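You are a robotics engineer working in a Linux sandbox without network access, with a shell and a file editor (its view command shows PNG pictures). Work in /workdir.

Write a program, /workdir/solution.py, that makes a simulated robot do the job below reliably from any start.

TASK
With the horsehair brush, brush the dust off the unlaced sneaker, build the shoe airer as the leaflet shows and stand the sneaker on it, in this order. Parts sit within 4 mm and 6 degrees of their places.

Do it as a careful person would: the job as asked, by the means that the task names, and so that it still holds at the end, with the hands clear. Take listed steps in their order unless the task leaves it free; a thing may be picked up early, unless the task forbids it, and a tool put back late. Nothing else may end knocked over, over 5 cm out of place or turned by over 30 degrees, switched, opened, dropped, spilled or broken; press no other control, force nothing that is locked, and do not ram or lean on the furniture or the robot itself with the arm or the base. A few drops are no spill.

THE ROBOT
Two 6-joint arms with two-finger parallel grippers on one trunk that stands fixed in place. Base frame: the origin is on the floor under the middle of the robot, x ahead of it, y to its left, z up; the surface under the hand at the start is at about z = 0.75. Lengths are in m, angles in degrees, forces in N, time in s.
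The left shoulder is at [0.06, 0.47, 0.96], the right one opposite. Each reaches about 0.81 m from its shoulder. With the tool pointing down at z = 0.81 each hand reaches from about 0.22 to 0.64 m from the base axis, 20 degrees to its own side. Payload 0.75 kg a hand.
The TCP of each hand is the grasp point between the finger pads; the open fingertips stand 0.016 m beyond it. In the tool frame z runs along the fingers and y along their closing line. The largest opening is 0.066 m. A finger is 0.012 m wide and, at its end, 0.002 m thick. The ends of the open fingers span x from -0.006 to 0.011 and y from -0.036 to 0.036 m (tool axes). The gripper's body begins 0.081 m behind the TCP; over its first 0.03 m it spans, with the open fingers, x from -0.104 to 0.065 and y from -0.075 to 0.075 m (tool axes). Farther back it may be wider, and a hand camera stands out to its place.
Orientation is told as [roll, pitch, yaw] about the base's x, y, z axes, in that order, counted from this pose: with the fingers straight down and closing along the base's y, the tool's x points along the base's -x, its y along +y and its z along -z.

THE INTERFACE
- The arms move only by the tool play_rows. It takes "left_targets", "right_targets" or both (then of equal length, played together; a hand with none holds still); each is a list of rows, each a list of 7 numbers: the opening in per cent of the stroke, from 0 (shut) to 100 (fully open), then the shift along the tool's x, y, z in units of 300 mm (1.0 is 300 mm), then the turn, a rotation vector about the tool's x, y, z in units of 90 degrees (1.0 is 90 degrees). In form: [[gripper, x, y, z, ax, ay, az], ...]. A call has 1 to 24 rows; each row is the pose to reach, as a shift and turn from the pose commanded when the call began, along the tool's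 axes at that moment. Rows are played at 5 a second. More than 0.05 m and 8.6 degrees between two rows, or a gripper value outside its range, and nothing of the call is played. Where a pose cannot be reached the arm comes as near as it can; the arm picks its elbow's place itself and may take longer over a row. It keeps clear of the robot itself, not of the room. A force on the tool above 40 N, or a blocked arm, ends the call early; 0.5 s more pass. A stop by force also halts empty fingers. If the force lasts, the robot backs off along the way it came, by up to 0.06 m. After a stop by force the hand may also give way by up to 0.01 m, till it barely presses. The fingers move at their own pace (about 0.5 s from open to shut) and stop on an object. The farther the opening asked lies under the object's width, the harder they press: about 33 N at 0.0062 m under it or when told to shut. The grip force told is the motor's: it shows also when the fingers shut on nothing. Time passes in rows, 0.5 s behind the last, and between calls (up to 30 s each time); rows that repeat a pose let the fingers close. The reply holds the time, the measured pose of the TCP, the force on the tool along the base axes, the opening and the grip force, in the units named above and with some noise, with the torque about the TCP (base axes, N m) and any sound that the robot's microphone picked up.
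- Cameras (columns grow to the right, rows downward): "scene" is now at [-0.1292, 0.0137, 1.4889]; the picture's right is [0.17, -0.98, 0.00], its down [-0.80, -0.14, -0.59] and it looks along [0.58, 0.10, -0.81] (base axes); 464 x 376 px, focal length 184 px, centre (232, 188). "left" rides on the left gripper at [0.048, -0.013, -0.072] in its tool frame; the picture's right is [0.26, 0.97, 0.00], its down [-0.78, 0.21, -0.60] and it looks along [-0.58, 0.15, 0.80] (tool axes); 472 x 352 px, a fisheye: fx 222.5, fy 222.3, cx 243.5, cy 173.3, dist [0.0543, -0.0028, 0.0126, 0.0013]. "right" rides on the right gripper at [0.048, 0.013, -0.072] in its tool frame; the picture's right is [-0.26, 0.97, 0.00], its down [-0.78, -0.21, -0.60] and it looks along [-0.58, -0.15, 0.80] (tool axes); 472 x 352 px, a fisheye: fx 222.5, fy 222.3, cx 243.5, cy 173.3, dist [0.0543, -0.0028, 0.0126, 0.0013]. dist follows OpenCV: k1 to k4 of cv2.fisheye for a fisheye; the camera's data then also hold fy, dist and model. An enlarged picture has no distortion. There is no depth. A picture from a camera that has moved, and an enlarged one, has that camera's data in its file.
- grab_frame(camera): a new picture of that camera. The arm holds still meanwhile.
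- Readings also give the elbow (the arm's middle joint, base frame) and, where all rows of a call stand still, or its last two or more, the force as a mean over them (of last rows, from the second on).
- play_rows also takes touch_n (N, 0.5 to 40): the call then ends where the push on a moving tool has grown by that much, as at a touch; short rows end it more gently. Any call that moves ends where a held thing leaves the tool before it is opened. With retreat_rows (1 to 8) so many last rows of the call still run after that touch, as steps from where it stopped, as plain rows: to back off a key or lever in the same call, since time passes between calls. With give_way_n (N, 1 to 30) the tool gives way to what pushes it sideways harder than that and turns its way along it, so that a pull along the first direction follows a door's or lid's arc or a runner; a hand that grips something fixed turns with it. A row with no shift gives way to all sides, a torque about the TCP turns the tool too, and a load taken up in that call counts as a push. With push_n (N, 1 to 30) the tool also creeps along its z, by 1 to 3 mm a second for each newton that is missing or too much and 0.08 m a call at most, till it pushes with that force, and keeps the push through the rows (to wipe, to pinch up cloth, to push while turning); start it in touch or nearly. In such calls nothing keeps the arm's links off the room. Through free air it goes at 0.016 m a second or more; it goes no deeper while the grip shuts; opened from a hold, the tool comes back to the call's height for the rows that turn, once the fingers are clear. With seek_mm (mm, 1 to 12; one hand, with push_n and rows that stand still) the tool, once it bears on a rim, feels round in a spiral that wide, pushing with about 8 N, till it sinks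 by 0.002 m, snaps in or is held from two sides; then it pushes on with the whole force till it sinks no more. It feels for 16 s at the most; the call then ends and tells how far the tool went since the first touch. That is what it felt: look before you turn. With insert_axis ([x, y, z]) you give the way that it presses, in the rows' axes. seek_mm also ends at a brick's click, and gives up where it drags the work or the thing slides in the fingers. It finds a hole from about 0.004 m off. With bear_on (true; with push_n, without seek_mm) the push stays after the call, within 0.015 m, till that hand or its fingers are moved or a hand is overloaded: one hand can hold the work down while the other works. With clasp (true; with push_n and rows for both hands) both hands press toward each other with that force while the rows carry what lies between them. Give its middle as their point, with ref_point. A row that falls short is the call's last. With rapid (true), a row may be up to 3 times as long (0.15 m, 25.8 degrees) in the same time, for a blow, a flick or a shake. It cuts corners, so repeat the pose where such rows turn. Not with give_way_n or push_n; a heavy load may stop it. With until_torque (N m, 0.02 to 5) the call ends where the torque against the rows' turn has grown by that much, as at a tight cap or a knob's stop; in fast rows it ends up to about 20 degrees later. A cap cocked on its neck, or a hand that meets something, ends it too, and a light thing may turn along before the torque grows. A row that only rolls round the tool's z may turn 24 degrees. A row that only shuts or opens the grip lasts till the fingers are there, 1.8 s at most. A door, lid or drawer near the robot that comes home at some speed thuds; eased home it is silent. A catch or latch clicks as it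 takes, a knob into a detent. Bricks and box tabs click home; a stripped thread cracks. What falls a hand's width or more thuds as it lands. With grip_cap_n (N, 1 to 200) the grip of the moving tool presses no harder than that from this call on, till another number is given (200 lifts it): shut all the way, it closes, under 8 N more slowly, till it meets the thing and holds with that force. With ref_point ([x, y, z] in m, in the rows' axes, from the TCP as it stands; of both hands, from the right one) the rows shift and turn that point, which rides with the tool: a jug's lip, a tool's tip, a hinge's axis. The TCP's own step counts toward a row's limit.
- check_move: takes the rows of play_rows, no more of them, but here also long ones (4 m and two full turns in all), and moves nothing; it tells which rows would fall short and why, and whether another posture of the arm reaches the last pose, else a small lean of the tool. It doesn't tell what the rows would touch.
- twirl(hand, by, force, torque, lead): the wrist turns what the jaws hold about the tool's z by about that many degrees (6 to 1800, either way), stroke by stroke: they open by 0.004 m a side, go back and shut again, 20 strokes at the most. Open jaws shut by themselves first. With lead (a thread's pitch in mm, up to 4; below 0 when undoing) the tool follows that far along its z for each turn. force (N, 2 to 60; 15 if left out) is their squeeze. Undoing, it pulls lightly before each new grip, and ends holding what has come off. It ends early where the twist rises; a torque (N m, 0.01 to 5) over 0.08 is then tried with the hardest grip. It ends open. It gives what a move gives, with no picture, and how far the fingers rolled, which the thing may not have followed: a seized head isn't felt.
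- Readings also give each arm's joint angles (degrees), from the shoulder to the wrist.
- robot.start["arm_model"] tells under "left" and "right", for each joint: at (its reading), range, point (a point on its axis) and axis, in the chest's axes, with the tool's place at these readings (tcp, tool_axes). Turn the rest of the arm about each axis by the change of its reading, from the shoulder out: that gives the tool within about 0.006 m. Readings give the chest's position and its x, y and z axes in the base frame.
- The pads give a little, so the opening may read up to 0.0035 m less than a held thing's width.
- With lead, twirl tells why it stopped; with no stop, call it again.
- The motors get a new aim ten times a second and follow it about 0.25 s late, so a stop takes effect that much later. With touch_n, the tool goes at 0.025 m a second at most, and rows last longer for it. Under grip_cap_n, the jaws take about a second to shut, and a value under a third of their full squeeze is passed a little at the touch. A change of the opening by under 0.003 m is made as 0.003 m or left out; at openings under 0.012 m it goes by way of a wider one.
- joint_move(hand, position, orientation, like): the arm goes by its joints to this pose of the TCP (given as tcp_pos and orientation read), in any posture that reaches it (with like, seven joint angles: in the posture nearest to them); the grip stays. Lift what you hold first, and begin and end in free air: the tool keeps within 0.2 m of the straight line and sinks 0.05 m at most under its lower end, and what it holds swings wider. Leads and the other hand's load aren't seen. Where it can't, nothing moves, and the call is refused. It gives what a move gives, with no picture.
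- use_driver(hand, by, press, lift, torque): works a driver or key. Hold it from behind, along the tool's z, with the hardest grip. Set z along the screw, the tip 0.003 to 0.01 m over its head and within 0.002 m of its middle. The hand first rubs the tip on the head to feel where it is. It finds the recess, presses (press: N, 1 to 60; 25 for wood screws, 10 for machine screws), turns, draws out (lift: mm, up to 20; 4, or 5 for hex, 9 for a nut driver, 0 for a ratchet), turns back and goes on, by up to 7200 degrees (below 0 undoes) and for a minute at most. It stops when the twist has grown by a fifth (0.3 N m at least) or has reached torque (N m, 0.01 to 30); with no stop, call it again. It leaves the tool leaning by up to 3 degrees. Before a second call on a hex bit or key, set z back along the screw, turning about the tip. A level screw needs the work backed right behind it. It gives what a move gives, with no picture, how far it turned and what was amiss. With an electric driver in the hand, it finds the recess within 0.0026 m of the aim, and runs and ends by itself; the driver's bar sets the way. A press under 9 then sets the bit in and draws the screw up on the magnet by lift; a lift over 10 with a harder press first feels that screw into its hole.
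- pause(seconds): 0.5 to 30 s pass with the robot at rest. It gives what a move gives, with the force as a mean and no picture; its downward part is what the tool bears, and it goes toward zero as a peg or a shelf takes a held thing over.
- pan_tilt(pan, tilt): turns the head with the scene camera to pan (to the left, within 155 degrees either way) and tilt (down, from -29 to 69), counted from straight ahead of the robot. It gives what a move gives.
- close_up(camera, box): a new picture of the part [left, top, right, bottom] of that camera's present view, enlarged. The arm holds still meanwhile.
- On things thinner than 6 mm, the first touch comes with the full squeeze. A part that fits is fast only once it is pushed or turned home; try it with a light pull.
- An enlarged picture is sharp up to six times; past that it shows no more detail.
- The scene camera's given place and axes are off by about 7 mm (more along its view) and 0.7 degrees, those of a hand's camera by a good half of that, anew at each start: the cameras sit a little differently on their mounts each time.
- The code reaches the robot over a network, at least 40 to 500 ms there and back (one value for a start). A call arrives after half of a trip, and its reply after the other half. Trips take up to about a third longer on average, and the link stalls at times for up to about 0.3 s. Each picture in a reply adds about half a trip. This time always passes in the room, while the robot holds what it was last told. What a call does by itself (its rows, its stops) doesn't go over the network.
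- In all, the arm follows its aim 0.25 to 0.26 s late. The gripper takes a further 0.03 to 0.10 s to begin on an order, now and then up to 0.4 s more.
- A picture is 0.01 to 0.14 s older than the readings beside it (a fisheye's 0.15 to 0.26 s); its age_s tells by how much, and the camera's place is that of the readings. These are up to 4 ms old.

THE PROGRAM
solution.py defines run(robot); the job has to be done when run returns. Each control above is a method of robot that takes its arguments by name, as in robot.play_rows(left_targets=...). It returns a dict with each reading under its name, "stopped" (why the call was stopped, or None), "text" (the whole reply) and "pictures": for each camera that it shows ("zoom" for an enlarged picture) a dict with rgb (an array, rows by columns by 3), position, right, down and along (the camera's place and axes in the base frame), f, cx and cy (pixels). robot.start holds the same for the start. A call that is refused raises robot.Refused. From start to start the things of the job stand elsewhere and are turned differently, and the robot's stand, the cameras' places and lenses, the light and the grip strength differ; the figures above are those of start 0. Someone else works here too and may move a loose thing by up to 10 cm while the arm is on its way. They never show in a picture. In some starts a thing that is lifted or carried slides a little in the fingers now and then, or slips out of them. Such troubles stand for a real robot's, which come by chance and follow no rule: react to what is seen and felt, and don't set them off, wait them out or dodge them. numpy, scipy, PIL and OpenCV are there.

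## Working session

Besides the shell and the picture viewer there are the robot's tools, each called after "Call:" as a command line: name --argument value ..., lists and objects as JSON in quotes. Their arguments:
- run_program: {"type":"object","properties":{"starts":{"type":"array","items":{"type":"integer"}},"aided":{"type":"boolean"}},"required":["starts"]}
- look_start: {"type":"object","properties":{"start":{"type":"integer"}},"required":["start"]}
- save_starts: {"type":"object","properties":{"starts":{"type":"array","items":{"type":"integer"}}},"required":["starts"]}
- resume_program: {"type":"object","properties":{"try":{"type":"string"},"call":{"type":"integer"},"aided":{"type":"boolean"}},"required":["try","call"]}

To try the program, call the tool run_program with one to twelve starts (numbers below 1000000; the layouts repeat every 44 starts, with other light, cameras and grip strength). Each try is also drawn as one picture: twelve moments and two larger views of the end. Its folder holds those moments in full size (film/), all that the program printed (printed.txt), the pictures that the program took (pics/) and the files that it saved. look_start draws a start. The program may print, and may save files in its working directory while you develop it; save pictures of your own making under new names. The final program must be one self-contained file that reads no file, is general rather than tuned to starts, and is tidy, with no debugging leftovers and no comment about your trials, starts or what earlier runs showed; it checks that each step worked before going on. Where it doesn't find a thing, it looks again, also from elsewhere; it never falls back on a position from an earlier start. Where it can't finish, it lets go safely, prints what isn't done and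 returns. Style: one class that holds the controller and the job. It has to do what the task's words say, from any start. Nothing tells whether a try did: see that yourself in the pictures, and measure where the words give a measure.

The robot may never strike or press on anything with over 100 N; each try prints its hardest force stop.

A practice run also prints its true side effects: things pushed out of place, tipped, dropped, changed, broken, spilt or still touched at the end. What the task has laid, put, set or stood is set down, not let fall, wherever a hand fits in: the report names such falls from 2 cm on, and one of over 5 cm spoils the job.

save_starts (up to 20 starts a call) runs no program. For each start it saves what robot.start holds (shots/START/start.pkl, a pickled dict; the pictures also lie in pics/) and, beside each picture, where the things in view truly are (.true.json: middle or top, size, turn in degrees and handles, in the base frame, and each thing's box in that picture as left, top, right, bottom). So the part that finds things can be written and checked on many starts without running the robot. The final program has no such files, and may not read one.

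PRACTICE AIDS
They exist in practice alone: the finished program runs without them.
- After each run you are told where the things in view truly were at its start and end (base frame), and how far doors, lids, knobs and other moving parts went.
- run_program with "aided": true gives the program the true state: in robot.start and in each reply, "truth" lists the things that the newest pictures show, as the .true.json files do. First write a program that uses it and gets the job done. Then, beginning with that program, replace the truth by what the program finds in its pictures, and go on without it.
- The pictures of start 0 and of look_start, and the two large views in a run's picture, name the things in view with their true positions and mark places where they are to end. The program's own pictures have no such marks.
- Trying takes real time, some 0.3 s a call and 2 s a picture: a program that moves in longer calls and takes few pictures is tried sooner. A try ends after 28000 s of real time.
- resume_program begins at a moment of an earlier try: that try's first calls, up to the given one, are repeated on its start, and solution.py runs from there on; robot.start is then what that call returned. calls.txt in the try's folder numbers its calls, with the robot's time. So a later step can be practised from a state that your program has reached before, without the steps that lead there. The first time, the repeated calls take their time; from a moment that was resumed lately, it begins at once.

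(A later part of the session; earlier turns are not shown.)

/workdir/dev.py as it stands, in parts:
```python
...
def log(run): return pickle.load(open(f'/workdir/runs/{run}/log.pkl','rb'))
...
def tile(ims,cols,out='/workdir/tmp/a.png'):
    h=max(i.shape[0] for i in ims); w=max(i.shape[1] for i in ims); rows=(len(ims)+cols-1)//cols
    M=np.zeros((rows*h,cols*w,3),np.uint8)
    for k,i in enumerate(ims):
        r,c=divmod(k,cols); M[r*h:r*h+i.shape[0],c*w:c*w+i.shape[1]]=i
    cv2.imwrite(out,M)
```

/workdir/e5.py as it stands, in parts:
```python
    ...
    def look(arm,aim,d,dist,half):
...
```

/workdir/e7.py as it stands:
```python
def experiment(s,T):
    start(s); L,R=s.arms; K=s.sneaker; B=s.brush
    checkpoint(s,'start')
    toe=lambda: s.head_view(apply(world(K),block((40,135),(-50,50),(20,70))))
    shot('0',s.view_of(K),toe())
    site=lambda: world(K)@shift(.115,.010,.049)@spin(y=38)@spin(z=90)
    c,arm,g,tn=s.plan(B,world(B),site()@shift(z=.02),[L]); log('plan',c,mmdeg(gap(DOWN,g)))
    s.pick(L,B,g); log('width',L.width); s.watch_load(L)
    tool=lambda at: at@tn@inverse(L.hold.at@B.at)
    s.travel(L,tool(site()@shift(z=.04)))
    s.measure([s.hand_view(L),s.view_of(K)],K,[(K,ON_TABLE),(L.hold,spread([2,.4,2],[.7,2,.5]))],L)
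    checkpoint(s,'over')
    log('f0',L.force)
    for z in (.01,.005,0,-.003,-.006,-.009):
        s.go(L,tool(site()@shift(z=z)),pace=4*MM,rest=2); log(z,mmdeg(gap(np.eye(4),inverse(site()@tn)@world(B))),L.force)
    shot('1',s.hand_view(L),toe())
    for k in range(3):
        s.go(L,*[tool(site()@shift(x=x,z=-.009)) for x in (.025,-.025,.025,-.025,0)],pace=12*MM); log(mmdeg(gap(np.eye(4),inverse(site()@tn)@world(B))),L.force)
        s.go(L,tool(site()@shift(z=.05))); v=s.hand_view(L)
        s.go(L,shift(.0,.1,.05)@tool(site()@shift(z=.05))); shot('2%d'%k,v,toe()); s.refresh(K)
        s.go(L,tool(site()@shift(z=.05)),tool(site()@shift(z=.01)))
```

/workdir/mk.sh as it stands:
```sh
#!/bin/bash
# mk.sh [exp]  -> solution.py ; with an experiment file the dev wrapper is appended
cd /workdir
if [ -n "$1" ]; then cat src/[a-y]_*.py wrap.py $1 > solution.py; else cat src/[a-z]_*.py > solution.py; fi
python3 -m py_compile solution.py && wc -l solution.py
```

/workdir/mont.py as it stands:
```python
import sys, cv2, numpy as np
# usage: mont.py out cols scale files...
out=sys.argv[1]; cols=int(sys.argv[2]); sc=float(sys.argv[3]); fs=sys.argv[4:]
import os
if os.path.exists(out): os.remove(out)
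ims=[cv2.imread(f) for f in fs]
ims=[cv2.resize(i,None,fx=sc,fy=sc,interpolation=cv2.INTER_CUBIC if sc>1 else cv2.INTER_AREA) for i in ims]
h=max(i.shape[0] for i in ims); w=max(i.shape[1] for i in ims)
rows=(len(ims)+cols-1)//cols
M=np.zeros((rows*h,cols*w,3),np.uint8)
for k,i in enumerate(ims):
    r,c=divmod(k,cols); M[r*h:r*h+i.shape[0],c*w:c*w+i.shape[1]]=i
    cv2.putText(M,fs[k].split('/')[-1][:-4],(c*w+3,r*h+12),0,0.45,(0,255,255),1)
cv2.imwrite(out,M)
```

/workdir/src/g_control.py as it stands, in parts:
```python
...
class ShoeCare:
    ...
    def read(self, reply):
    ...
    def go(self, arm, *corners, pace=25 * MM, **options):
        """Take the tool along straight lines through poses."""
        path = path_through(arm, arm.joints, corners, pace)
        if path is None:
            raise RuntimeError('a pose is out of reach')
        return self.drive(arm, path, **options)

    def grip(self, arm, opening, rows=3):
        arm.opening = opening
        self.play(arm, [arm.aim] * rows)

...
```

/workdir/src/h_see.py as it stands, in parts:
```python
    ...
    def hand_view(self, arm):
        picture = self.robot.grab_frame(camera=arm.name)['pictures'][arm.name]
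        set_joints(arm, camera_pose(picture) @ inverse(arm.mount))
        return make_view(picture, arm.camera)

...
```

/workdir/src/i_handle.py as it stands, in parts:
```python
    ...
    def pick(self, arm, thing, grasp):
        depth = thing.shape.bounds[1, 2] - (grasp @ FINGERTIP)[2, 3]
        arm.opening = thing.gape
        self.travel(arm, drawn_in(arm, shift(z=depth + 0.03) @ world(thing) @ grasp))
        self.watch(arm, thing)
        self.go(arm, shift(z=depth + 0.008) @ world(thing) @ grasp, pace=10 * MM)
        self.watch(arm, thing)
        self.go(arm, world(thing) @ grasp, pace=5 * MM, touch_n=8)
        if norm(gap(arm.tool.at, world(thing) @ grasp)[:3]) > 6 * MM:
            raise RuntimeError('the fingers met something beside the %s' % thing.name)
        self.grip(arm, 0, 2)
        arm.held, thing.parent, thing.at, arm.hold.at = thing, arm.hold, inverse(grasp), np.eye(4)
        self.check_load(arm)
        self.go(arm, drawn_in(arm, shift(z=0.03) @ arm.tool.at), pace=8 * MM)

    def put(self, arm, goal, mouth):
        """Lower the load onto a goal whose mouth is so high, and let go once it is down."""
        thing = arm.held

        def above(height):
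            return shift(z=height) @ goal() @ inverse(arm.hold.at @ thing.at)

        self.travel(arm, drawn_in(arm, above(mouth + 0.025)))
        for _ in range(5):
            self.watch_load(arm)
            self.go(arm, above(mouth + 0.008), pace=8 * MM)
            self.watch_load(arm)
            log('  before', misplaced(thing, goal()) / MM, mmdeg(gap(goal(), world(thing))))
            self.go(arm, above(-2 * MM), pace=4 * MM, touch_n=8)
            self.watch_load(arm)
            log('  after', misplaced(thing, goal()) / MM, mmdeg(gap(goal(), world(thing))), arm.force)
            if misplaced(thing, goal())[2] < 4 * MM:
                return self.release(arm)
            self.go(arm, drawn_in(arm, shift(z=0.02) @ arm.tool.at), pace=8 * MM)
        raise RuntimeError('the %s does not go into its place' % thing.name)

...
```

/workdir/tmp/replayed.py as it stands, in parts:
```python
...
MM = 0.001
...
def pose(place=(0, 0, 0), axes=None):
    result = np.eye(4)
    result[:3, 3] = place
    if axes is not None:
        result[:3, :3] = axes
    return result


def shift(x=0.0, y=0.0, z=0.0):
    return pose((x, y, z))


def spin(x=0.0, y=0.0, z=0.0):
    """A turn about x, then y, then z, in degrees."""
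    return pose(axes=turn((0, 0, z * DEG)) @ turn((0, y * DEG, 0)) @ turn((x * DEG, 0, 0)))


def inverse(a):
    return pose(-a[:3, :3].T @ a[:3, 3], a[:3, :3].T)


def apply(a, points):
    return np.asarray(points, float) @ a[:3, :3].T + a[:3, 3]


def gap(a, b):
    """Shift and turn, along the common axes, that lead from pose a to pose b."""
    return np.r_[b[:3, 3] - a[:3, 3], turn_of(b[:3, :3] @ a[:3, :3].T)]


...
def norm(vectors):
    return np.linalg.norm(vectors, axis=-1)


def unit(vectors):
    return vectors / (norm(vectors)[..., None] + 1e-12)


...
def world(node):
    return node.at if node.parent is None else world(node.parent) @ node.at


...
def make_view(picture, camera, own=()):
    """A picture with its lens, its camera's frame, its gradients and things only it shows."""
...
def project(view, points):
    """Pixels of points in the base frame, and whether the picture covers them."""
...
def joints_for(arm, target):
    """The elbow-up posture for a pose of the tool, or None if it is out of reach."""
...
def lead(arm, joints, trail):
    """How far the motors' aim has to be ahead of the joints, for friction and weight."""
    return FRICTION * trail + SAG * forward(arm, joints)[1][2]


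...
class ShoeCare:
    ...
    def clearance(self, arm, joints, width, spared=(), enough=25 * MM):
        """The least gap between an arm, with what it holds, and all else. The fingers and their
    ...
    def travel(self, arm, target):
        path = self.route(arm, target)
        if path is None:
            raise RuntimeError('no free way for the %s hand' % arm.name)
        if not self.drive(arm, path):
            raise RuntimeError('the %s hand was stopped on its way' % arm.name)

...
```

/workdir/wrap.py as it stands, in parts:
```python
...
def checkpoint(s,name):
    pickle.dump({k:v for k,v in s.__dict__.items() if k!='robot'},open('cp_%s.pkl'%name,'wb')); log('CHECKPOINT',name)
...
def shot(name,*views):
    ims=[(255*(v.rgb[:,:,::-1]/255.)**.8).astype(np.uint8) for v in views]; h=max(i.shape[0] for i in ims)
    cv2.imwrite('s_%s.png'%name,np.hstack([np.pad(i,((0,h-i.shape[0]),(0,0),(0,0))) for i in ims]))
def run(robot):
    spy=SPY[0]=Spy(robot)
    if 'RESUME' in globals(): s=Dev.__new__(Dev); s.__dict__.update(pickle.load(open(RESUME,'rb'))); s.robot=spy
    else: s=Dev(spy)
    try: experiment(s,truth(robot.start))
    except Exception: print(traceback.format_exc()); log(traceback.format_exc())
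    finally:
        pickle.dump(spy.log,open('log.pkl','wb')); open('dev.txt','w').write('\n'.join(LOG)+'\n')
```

View /workdir/tmp/a.png

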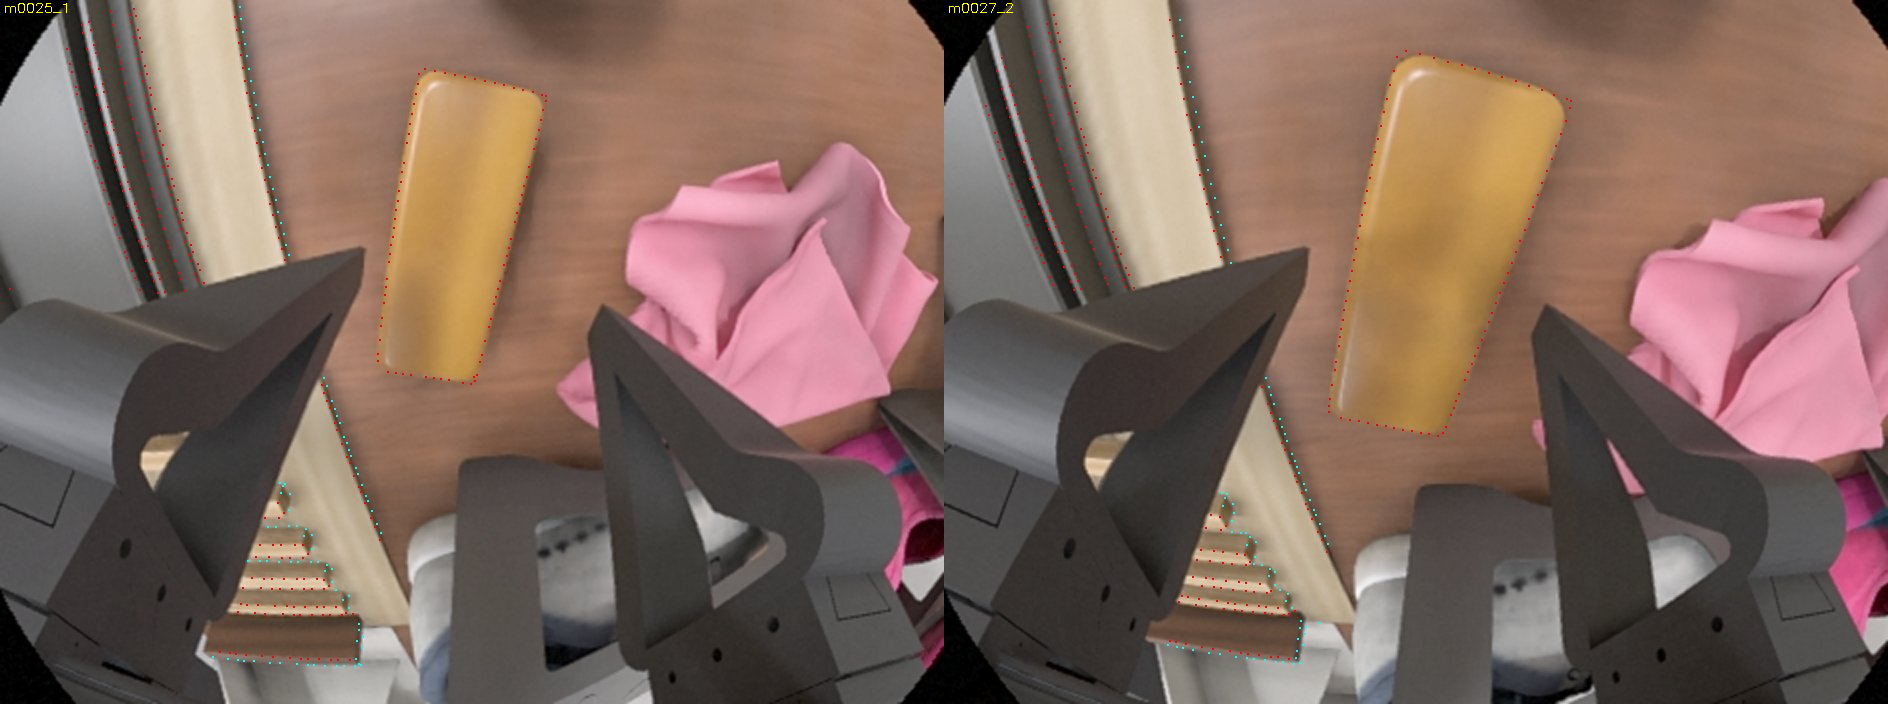

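```bash
cd /workdir && cat > tmp/s1.py <<'E'
from dev import *
L=log('016_start12')
for i in (24,26,28):
    n,kw,r=L[i]; print(i,n,{k:v for k,v in kw.items() if 'targets' not in k}, len(kw.get('left_targets',[])), r['left_tcp_pos'],r['left_force'],r['left_torque'],r['left_joint angles'])
print(np.array(L[28][1]['left_targets'])[:,1:4]*300); print(L[28][2]['text'][:900])
E
./py tmp/s1.py
```

```text
24 play_rows {} 12 [0.5055, 0.1212, 0.8511] [0.6, -0.7, 2.4] [0.03, 0.19, 0.01] [38.5, 49.8, 0.0, 51.2, -1.3, 77.9, -67.8]
26 play_rows {} 5 [0.5008, 0.1219, 0.8194] [1.3, -0.7, 2.9] [0.14, 0.13, -0.02] [36.4, 51.1, 0.0, 55.0, 5.5, 73.3, -69.1]
28 play_rows {'touch_n': 8} 6 [0.4987, 0.1234, 0.8056] [-0.6, 0.3, -1.4] [-0.1, -0.04, 0.03] [36.3, 52.5, 0.0, 55.1, 5.8, 73.0, -69.1]
[[ 0.38  0.34  4.33]
 [ 0.8   0.61  8.74]
 [-1.26 -0.37 13.54]
 [ 0.34  0.14 18.14]
 [-0.99  3.65 19.06]
 [-0.95  3.7  23.58]]
clock: 48.0
left_tcp_pos: [0.4987, 0.1234, 0.8056]
left_orientation: [-2.6, -5.0, -103.6]
left_force: [-0.6, 0.3, -1.4]
left_torque: [-0.1, -0.04, 0.03]
left_gripper_width: 0.058
left_finger_force: 0.0
left_joint angles: [36.3, 52.5, 0.0, 55.1, 5.8, 73.0, -69.1]
left_elbow: [0.2808, 0.3071, 1.0952]
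right_tcp_pos: [0.3325, -0.5533, 1.1206]
right_orientation: [0.8, 1.4, -39.9]
right_force: [0.6, -0.3, 0.7]
right_torque: [-0.02, -0.06, 0.0]
right_gripper_width: 0.0658
right_finger_force: 0.1
right_joint angles: [-17.9, -12.4, 0.0, 92.0, 1.3, 101.5, 22.2]
right_elbow: [0.054, -0.468, 1.2661]
left joints allow a turn about the tool's z of: [100.0, -240.0]
chest position: [-0.0001, -0.0, 0.9602]
chest axes: [[1.0, 0.0, 0.0], [0.0, 1.0, 0.0], [0.0, 0.0, 1.0]]
head pan, tilt: [0.1, 54.9]
stopped in row 4 (left hand): the force on the tool changed by as much as was asked; the commanded pose now l
```

```bash
cd /workdir && python3 - <<'E'
s=open('src/g_control.py').read()
s=s.replace('''    def grip(self, arm, opening, rows=3):''','''    def feel(self, arm, target):
        """Go slowly to a pose, or as far as a touch lets. Friction can feign a touch."""
        for _ in range(3):
            start = arm.tool.at
            if self.go(arm, target, pace=5 * MM, touch_n=10) or norm(gap(start, arm.tool.at)[:3]) < 2 * MM:
                break

    def grip(self, arm, opening, rows=3):''')
open('src/g_control.py','w').write(s)
s=open('src/i_handle.py').read()
s=s.replace("self.go(arm, world(thing) @ grasp, pace=5 * MM, touch_n=8)","self.feel(arm, world(thing) @ grasp)").replace("self.go(arm, above(-2 * MM), pace=4 * MM, touch_n=8)","self.feel(arm, above(-2 * MM))")
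open('src/i_handle.py','w').write(s)
s=open('e7.py').read()
s="RESUME='/workdir/runs/016_start12/cp_start.pkl'\n"+s.replace("start(s); L,R","L,R").replace("    checkpoint(s,'start')\n","")
open('e7.py','w').write(s)
E
./mk.sh e7.py; sed -n 19,23p runs/016_start12/calls.txt | cut -c1-150
```

```text
1154 solution.py
19 28.9 s close_up
20 30.0 s close_up
21 34.0 s close_up
22 34.1 s close_up
23 41.3 s play_rows
```

Call:
resume_program --try "016_start12" --call 20 --aided true

```text
start 12: the program ran to its end; ended at 110 s after 46 calls; force stops 0; side effects: none; picture: runs/017_start12/film.png
truly, at the start (base frame, m): horsehair brush middle [0.505, 0.12, 0.771], turned -106.0 degrees; unlaced sneaker middle [0.533, 0.345, 0.814], turned 97.0 degrees; notched airer side middle [0.265, 0.46, 0.794], turned -90.0 degrees; notched airer side middle [0.365, 0.46, 0.794], turned -90.0 degrees; heel stop middle [0.315, -0.2, 0.777], turned -90.0 degrees; airer slat middle [0.315, -0.157, 0.763], turned -90.0 degrees; airer slat middle [0.315, -0.114, 0.763], turned -90.0 degrees; airer slat middle [0.315, -0.071, 0.763], turned -90.0 degrees; airer slat middle [0.315, -0.028, 0.763], turned -90.0 degrees; airer slat middle [0.315, 0.015, 0.763], turned -90.0 degrees; airer foot middle [0.315, 0.185, 0.765], turned -90.0 degrees; airer parts board middle [0.315, 0.185, 0.759], turned -90.0 degrees; shoe stacker middle [0.591, -0.095, 0.824], turned -92.0 degrees; laced sneaker middle [0.582, -0.093, 0.805], turned 6.0 degrees; small spray bottle trigger middle [0.475, -0.415, 0.93], turned to -0.0 degrees (shut 0.0, open 20.0)
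truly, at the end (base frame, m): horsehair brush middle [0.544, 0.442, 0.824], turned -10.0 degrees; unlaced sneaker middle [0.519, 0.307, 0.814], turned 77.0 degrees; notched airer side middle [0.265, 0.46, 0.794], turned -90.0 degrees; notched airer side middle [0.365, 0.46, 0.794], turned -90.0 degrees; heel stop middle [0.315, -0.2, 0.777], turned -90.0 degrees; airer slat middle [0.315, -0.157, 0.763], turned -90.0 degrees; airer slat middle [0.315, -0.114, 0.763], turned -90.0 degrees; airer slat middle [0.315, -0.071, 0.763], turned -90.0 degrees; airer slat middle [0.315, -0.028, 0.763], turned -90.0 degrees; airer slat middle [0.315, 0.015, 0.763], turned -90.0 degrees; shoelace middle [0.643, 0.634, 0.752]; small spray bottle trigger middle [0.475, -0.415, 0.93], turned to -0.0 degrees (shut 0.0, open 20.0); leaflet middle [0.31, -0.44, 0.883], turned -90.0 degrees; wooden block brush middle [0.828, 0.593, 0.772], turned -2.0 degrees; airer parts board middle [0.315, 0.185, 0.759], turned -90.0 degrees; airer foot middle [0.315, 0.185, 0.765], turned -90.0 degrees
truly, parts that move: small spray bottle trigger turns from 0 (shut) to 20 (open) degrees: -0 at the start, -0 to -0 on the way, -0 at the end; shoe dryer switch turns from -8 (shut) to 8 (open) degrees: -8 at the start, -8 to -8 on the way, -8 at the end
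```

```bash
cd /workdir && cut -c1-200 runs/017_start12/dev.txt | head -40; python3 mont.py tmp/a.png 2 1 runs/017_start12/s_*.png
```

```text
#2 plan 5.562387344002452 [ -4.2   0.   38.9   0.    0.  180. ]
#5 measure brush OK 74/83 all 326/337 (505 131 750.5 y73.8) tool [ 5.3  4.5  1.3  5.  -3.8 -1.9] brush[ 0.2  1.4  0.5  0.5 -0.3 -0. ] 0.2s
#7 measure brush OK 83/91 all 305/327 (505 131 751.6 y73.7) tool [-0.5  0.6 -2.6  0.4 -0.3 -0.1] brush[ 0.4  0.3  1.   0.5 -0.2 -0.1] 0.2s
#10 width 0.0389
#12 measure brush OK 140/212 all 535/656 (503 129 774.1 y74.1) tool [-1.1 -1.2 -2.2  0.  -0.2 -0. ] [-1.  -0.1 -0.9  0.3 -1.  -0.4] foot[ 0.3  0.2  0.   0.   0.  -0. ] 0.4s
#16 measure sneaker OK 275/547 all 574/961 (533 357 750.0 y97.7) tool [ 4.2  2.4  3.9 -0.4  0.5  0.1] sneaker[-0.4 -0.2  0.   0.   0.   0.1] [ 0.1  0.2 -0.4 -0.2  0.2 -0.1] 0.6s
#16 CHECKPOINT over
#16 f0 [1.6 0.2 1.9]
#17 0.01 [-0.5  3.8  7.8 -0.  -0.   0.2] [1.  0.5 2.1]
#18 0.005 [-0.  -0.1  4.2  0.  -0.2 -0.3] [ 0.7 -0.3  2.6]
#19 0 [-1.1 -0.3  0.5  0.1  0.2 -0.1] [0.8 2.  3.3]
#20 -0.003 [-0.8 -3.1 -0.  -0.1  0.5  0.7] [0.8 2.1 4. ]
#21 -0.006 [-2.  -3.5 -0.2 -0.3  0.7  0. ] [-7.   2.6  7.1]
#22 -0.009 [-2.3 -5.9 -1.1 -0.3  1.   0.3] [-2.1  7.8  9.8]
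#25 [  2.4  10.9 -23.1   0.3  -1.3  -0.9] [ 8.1  5.  -2.7]
#30 measure sneaker BAD 51/403 all 259/675 (533 357 750.0 y97.7)   sneaker[0. 0. 0. 0. 0. 0.] 0.3s
#33 [-2.1 -5.7 -2.2 -0.3  1.   0.8] [12.4  4.6  0.8]
#38 measure sneaker OK 232/397 all 493/734 (521 321 750.0 y77.8)   sneaker[-0.  -2.8  0.   0.   0.  -1.2] 0.2s
#40 [-2.7 -2.5 -2.   0.1  0.9  0.5] [11.7  4.9  0.2]
#45 measure sneaker OK 225/399 all 494/739 (521 318 750.0 y78.3)   sneaker[ 0.1 -2.2  0.   0.   0.   0.4] 0.3s
```

View /workdir/tmp/a.png

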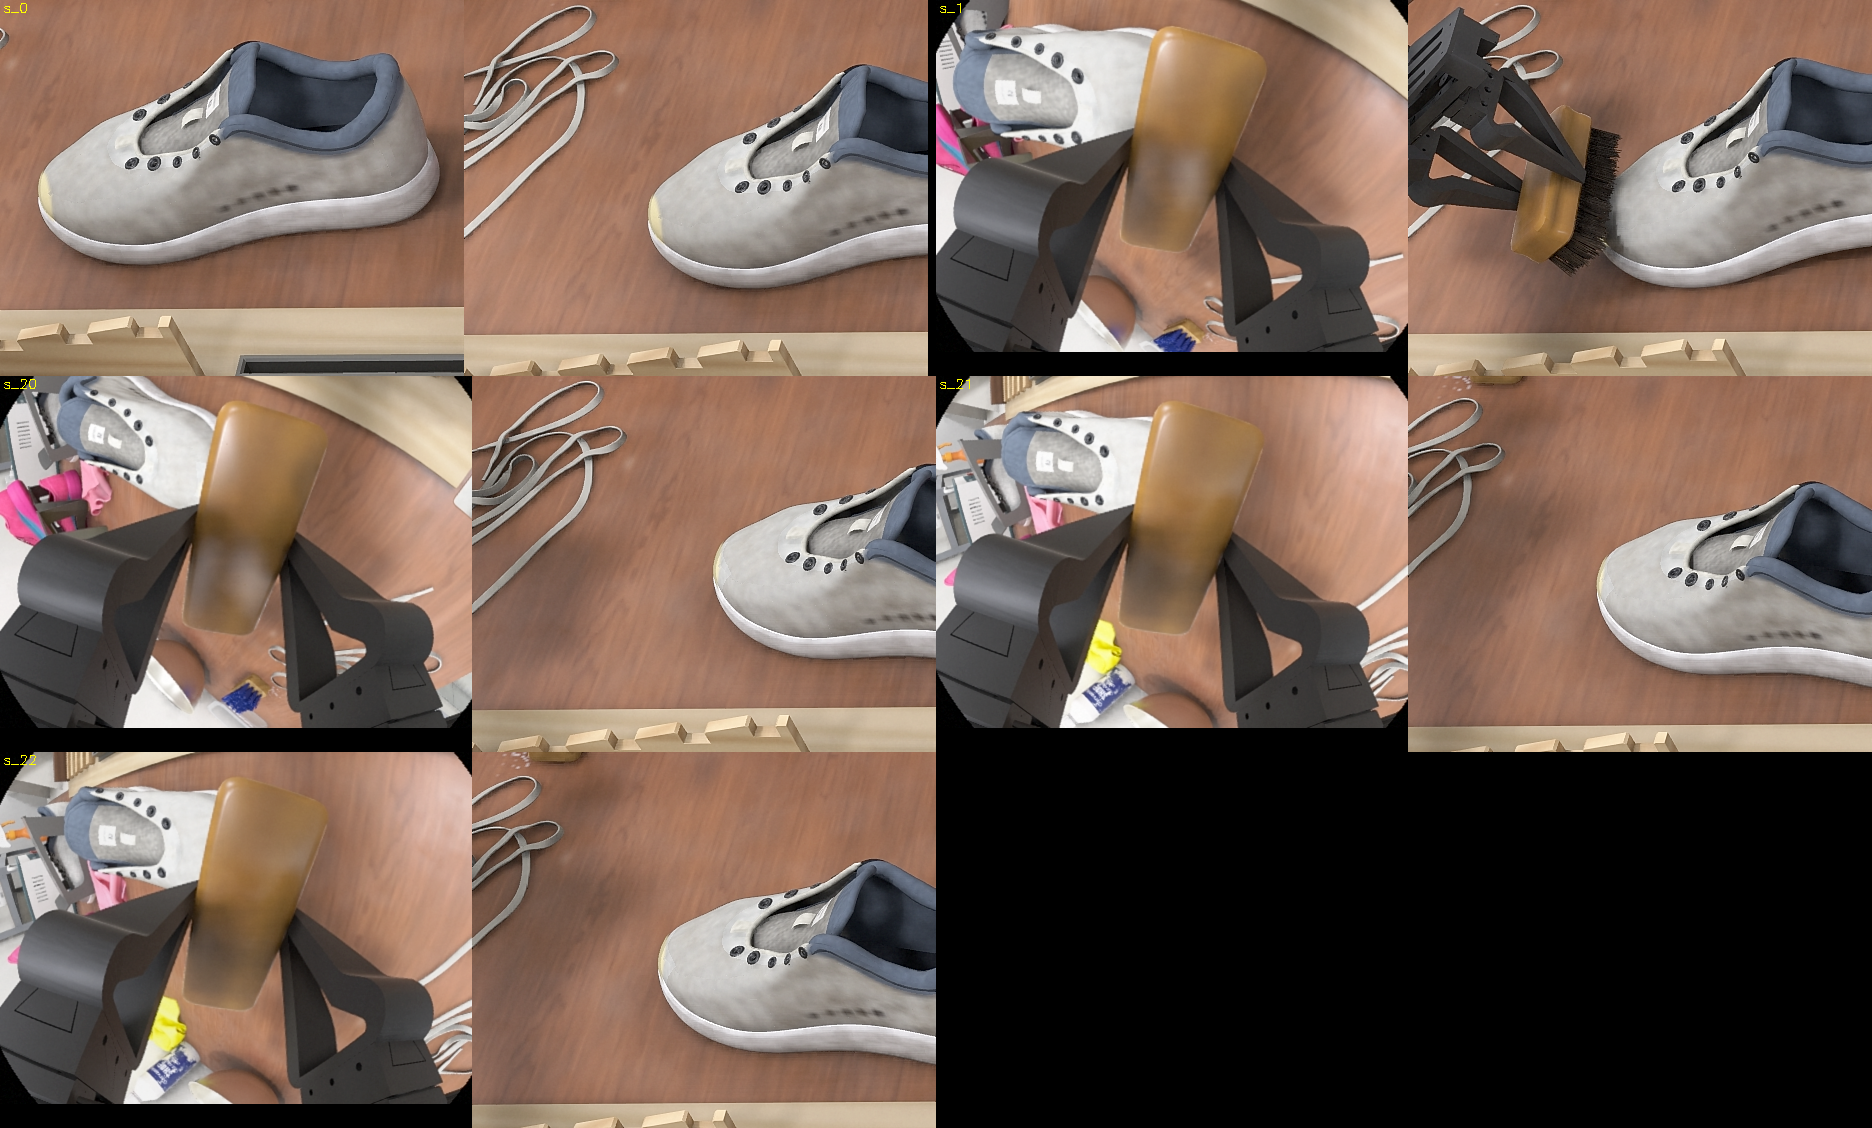

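```bash
cd /workdir && cat > tmp/s1.py <<'E'
from dev import *
ims=[]
for n,(x,y) in (('0',(464+215,215)),('20',(472+270,205)),('21',(472+215,205)),('22',(472+215,220))):
    im=cv2.imread(f'runs/017_start12/s_{n}.png'); ims.append(cv2.resize(im[y-60:y+60,x-50:x+70],None,fx=4,fy=4,interpolation=cv2.INTER_CUBIC))
tile(ims,4)
E
./py tmp/s1.py
```

```text
(no output)
```

View /workdir/tmp/a.png

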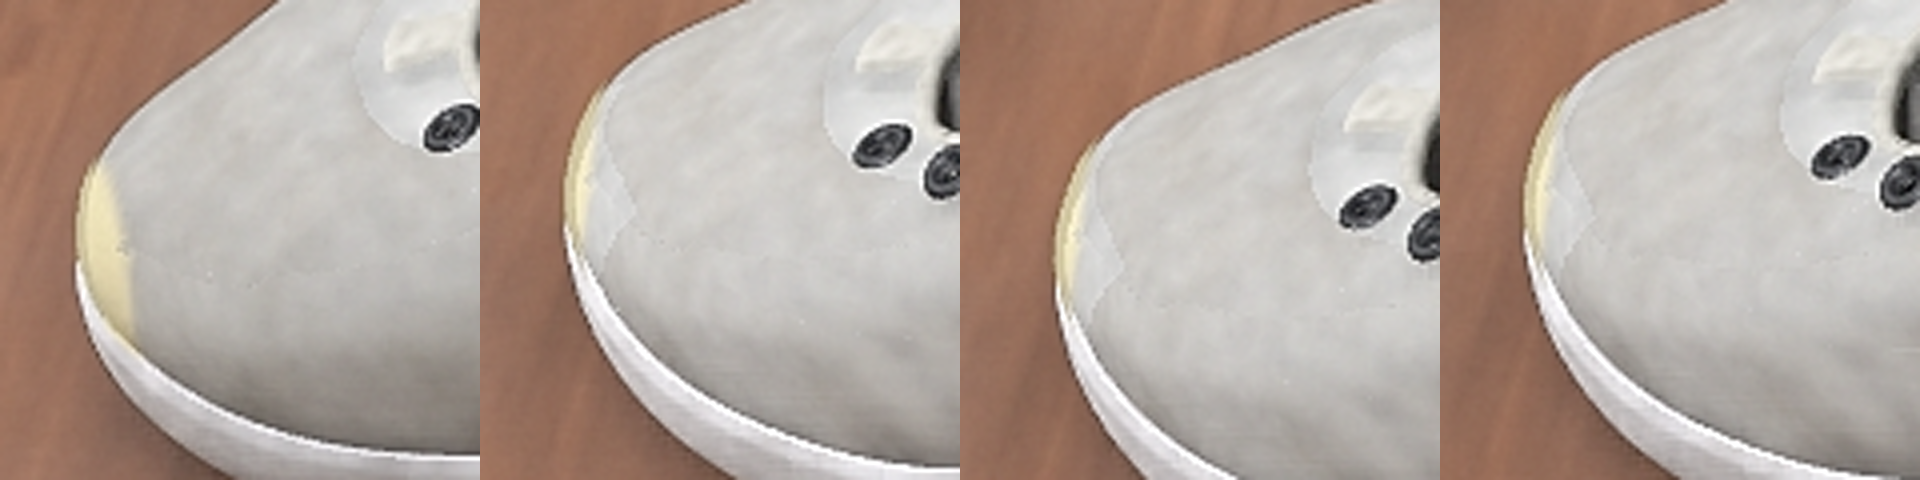

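```bash
cd /workdir && python3 - <<'E'
s=open('wrap.py').read()
s=s.replace('''def run(robot):''','''def look(s,arm,aim,d,dist,half=.12,off=(-12,0)):
    d=unit(np.array(d,float)); best=None
    for roll in range(0,360,20):
        x=unit(np.cross(d,(0,0,1.))); C=pose(aim-d*dist,np.array([x,np.cross(d,x),d]).T)@spin(z=roll)@spin(*off)
        t=C@inverse(arm.camera.at); q=joints_for(arm,t)
        if q is None or t[2,2]>-.1: continue
        if (best is None or -t[2,2]>best[0]) and s.clearance(arm,q,arm.width)>.022: best=(-t[2,2],t)
    if not best: log('no look'); return []
    s.travel(arm,best[1]); v=s.hand_view(arm); h=np.array([472,352])*half; c=np.clip(project(v,aim)[0],h,np.array([472,352])-h)
    return [v,make_view(s.robot.close_up(camera=arm.name,box=np.r_[c-h,c+h].tolist())['pictures']['zoom'],arm.camera)]
def run(robot):''').replace("pickle.dump(spy.log,open('log.pkl','wb'));","checkpoint(s,'end'); pickle.dump(spy.log,open('log.pkl','wb'));")
open('wrap.py','w').write(s)
E
cat > e8.py <<'E'
RESUME='/workdir/runs/017_start12/cp_over.pkl'
def experiment(s,T):
    L,R=s.arms; K=s.sneaker; B=s.brush
    s.read(s.robot.start); L.aim=L.joints+lead(L,L.joints,L.trail); K.at=shift(.521,.318,.75)@spin(z=78)
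    s.go(L,shift(z=.08)@L.tool.at)
    S=world(K)
    shot('a',*look(s,L,apply(S,(.118,.01,.04)),S[:3,:3]@(-.6,0,-.8),.2,.12,(-15,28)))
    shot('b',*look(s,L,apply(S,(.118,.01,.04)),S[:3,:3]@(-.1,0,-.8),.22,.12,(-15,28)))
E
./mk.sh e8.py; tail -2 runs/017_start12/calls.txt
```

```text
1151 solution.py
65 107.2 s close_up
66 109.8 s play_rows
```

Call:
resume_program --try "017_start12" --call 66 --aided true

```text
start 12: the program ran to its end; ended at 119 s after 7 calls; force stops 0; side effects: none; picture: runs/018_start12/film.png
truly, at the start (base frame, m): horsehair brush middle [0.505, 0.12, 0.771], turned -106.0 degrees; unlaced sneaker middle [0.533, 0.345, 0.814], turned 97.0 degrees; notched airer side middle [0.265, 0.46, 0.794], turned -90.0 degrees; notched airer side middle [0.365, 0.46, 0.794], turned -90.0 degrees; heel stop middle [0.315, -0.2, 0.777], turned -90.0 degrees; airer slat middle [0.315, -0.157, 0.763], turned -90.0 degrees; airer slat middle [0.315, -0.114, 0.763], turned -90.0 degrees; airer slat middle [0.315, -0.071, 0.763], turned -90.0 degrees; airer slat middle [0.315, -0.028, 0.763], turned -90.0 degrees; airer slat middle [0.315, 0.015, 0.763], turned -90.0 degrees; airer foot middle [0.315, 0.185, 0.765], turned -90.0 degrees; airer parts board middle [0.315, 0.185, 0.759], turned -90.0 degrees; shoe stacker middle [0.591, -0.095, 0.824], turned -92.0 degrees; laced sneaker middle [0.582, -0.093, 0.805], turned 6.0 degrees; small spray bottle trigger middle [0.475, -0.415, 0.93], turned to -0.0 degrees (shut 0.0, open 20.0)
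truly, at the end (base frame, m): horsehair brush middle [0.585, 0.462, 0.908], turned -51.0 degrees; unlaced sneaker middle [0.519, 0.307, 0.814], turned 77.0 degrees; notched airer side middle [0.265, 0.46, 0.794], turned -90.0 degrees; notched airer side middle [0.365, 0.46, 0.794], turned -90.0 degrees; heel stop middle [0.315, -0.2, 0.777], turned -90.0 degrees; airer slat middle [0.315, -0.157, 0.763], turned -90.0 degrees; airer slat middle [0.315, -0.114, 0.763], turned -90.0 degrees; airer slat middle [0.315, -0.071, 0.763], turned -90.0 degrees; airer slat middle [0.315, -0.028, 0.763], turned -90.0 degrees; airer slat middle [0.315, 0.015, 0.763], turned -90.0 degrees; shoelace middle [0.643, 0.634, 0.752]; small spray bottle trigger middle [0.475, -0.415, 0.93], turned to -0.0 degrees (shut 0.0, open 20.0); leaflet middle [0.31, -0.44, 0.883], turned -90.0 degrees; wooden block brush middle [0.828, 0.593, 0.772], turned -2.0 degrees; small spray bottle middle [0.505, -0.41, 0.862], turned 10.0 degrees; steel bowl middle [0.94, 0.46, 0.793], turned -90.0 degrees
truly, parts that move: small spray bottle trigger turns from 0 (shut) to 20 (open) degrees: -0 at the start, -0 to -0 on the way, -0 at the end; shoe dryer switch turns from -8 (shut) to 8 (open) degrees: -8 at the start, -8 to -8 on the way, -8 at the end
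```

```bash
cd /workdir && cut -c1-200 $(./last)/dev.txt | head -40; python3 mont.py tmp/a.png 2 1 $(./last)/s_*.png
```

```text
#7 CHECKPOINT end
```

View /workdir/tmp/a.png

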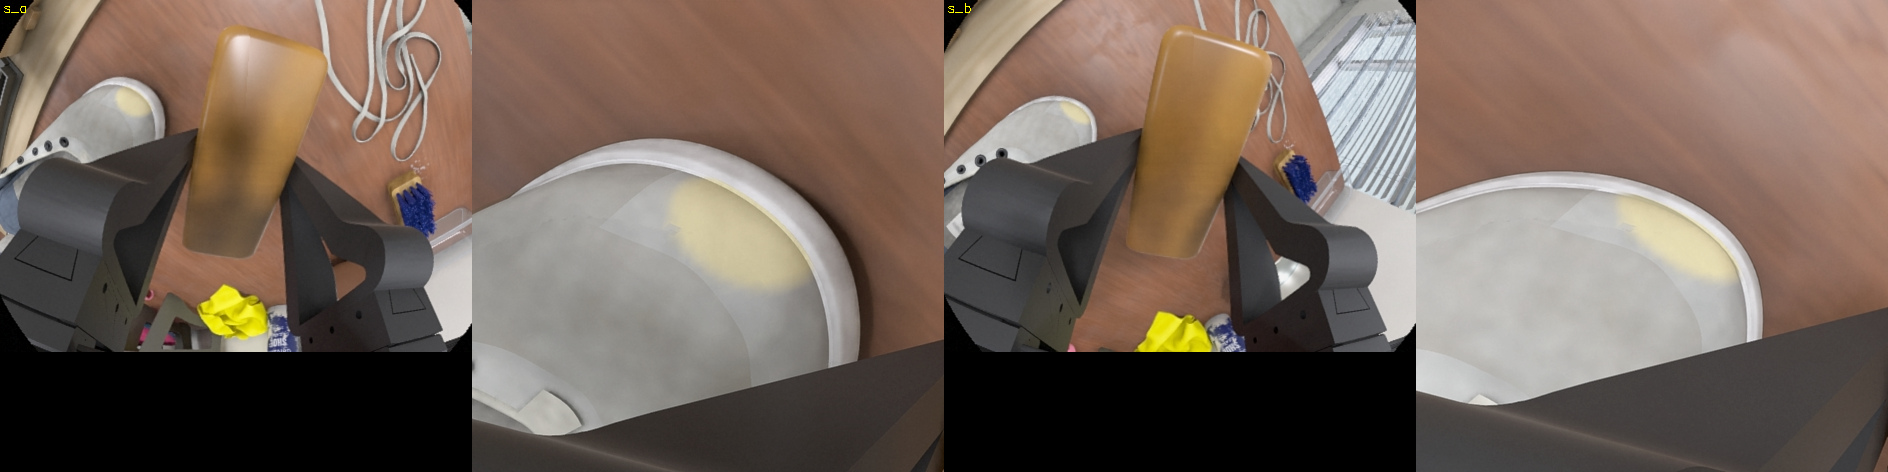

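```bash
cd /workdir && cat > tmp/s1.py <<'E'
from dev import *
def enh(im):
    f=cv2.GaussianBlur(im.astype(np.float32),(0,0),1.0); r=np.log(f[...,0]+5)-np.log(f[...,2]+5)
    m=(np.abs(r)<.15)&(f.mean(2)>120); c=np.median(r[m])
    a=cv2.applyColorMap(np.clip(128-(r-c)*1800,0,255).astype(np.uint8),cv2.COLORMAP_JET)
    g=f.mean(2); b=np.clip(128+(g-cv2.GaussianBlur(g,(0,0),5))*14,0,255).astype(np.uint8)
    return a,cv2.cvtColor(b,cv2.COLOR_GRAY2BGR)
ims=[cv2.imread('runs/017_start12/s_0.png')[:,:464],cv2.imread('runs/017_start12/s_22.png')[:,472:],cv2.imread('runs/018_start12/s_a.png')[:,472:],cv2.imread('runs/018_start12/s_b.png')[:,472:]]
E=[enh(i) for i in ims]
tile([e[0] for e in E]+[e[1] for e in E],4)
E
./py tmp/s1.py
```

```text
(no output)
```

View /workdir/tmp/a.png

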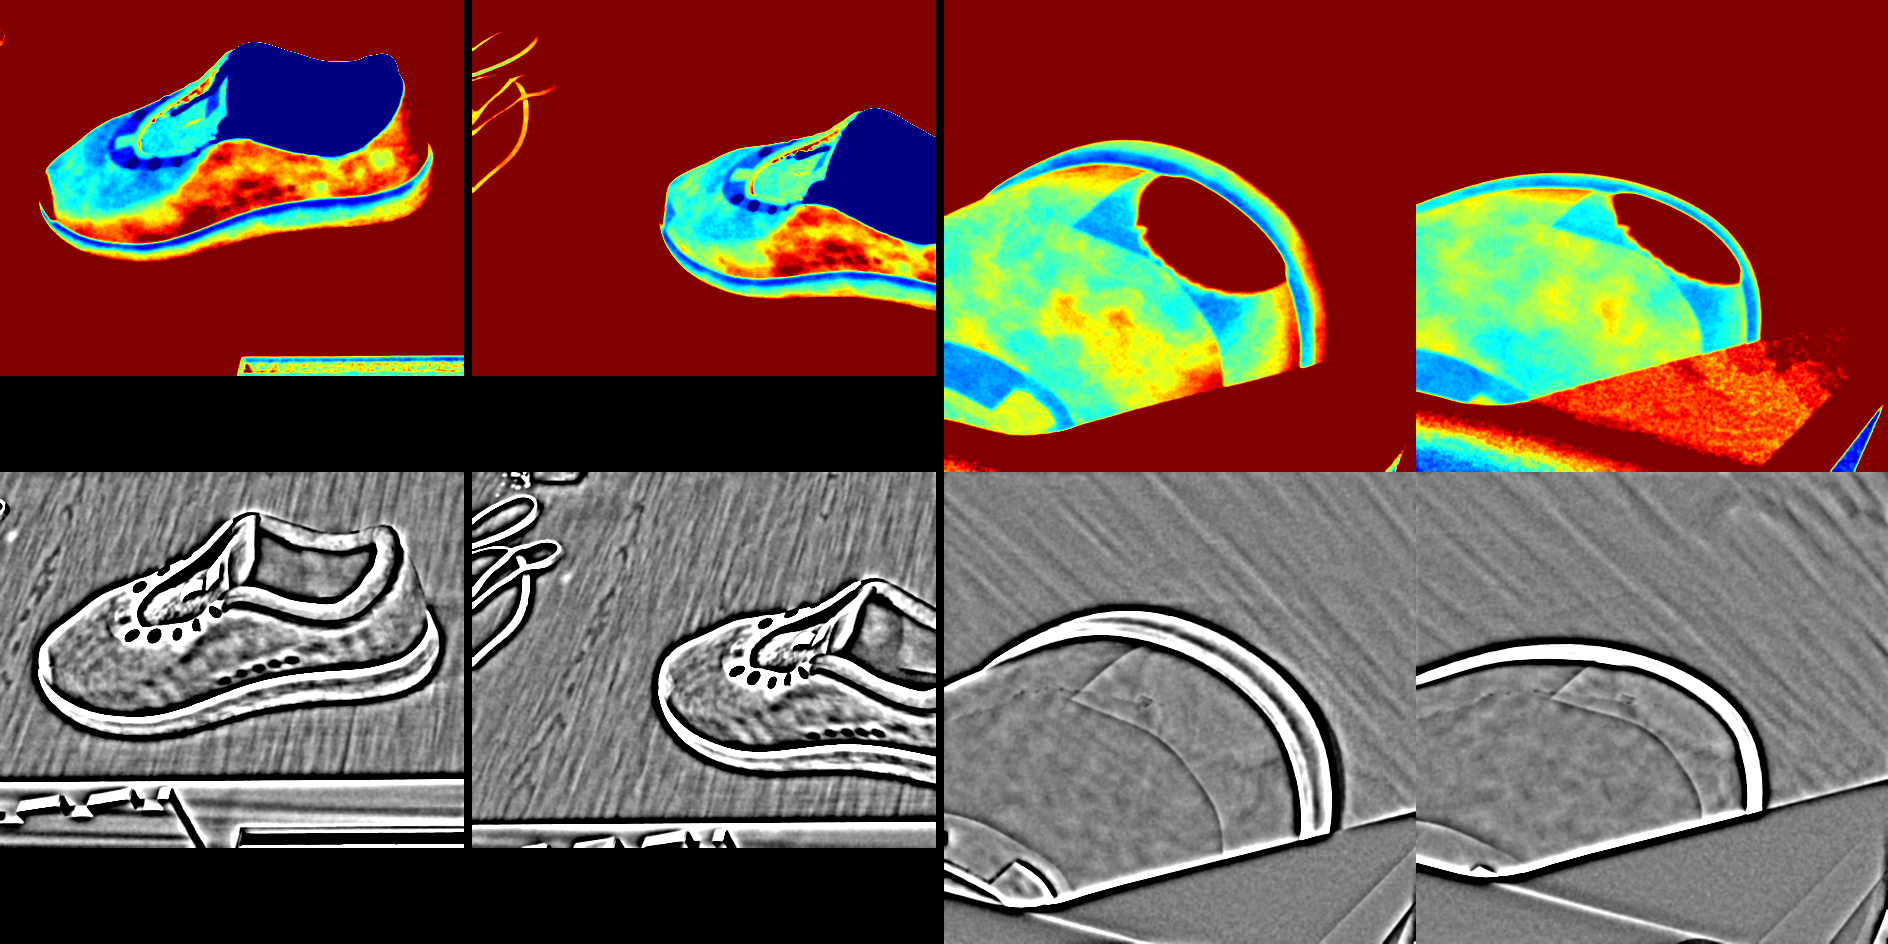

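```bash
cd /workdir && cat > tmp/enh.py <<'E'
from dev import *
def enh(im,k=1500):
    f=cv2.GaussianBlur(im.astype(np.float32),(0,0),1.0); r=np.log(f[...,0]+5)-np.log(f[...,2]+5)
    m=(np.abs(r)<.2)&(f.mean(2)>90); c=np.median(r[m])
    a=cv2.applyColorMap(np.clip(128-(r-c)*k,0,255).astype(np.uint8),cv2.COLORMAP_JET); a[~m]=im[~m]//2
    g=np.log(cv2.GaussianBlur(im.astype(np.float32),(0,0),.6).mean(2)+10); b=np.clip(128+(g-cv2.GaussianBlur(g,(0,0),2.5))*3500,0,255).astype(np.uint8)
    return a,cv2.cvtColor(b,cv2.COLOR_GRAY2BGR)
E
cat > tmp/s1.py <<'E'
exec(open('tmp/enh.py').read())
S=pickle.load(open('/workdir/runs/012_start11/shots.pkl','rb'))
ims=[s['rgb'][:,:,::-1] for s in S if s['dist'] is None]
tile([enh(i)[0] for i in ims],4)
E
./py tmp/s1.py
```

```text
(no output)
```

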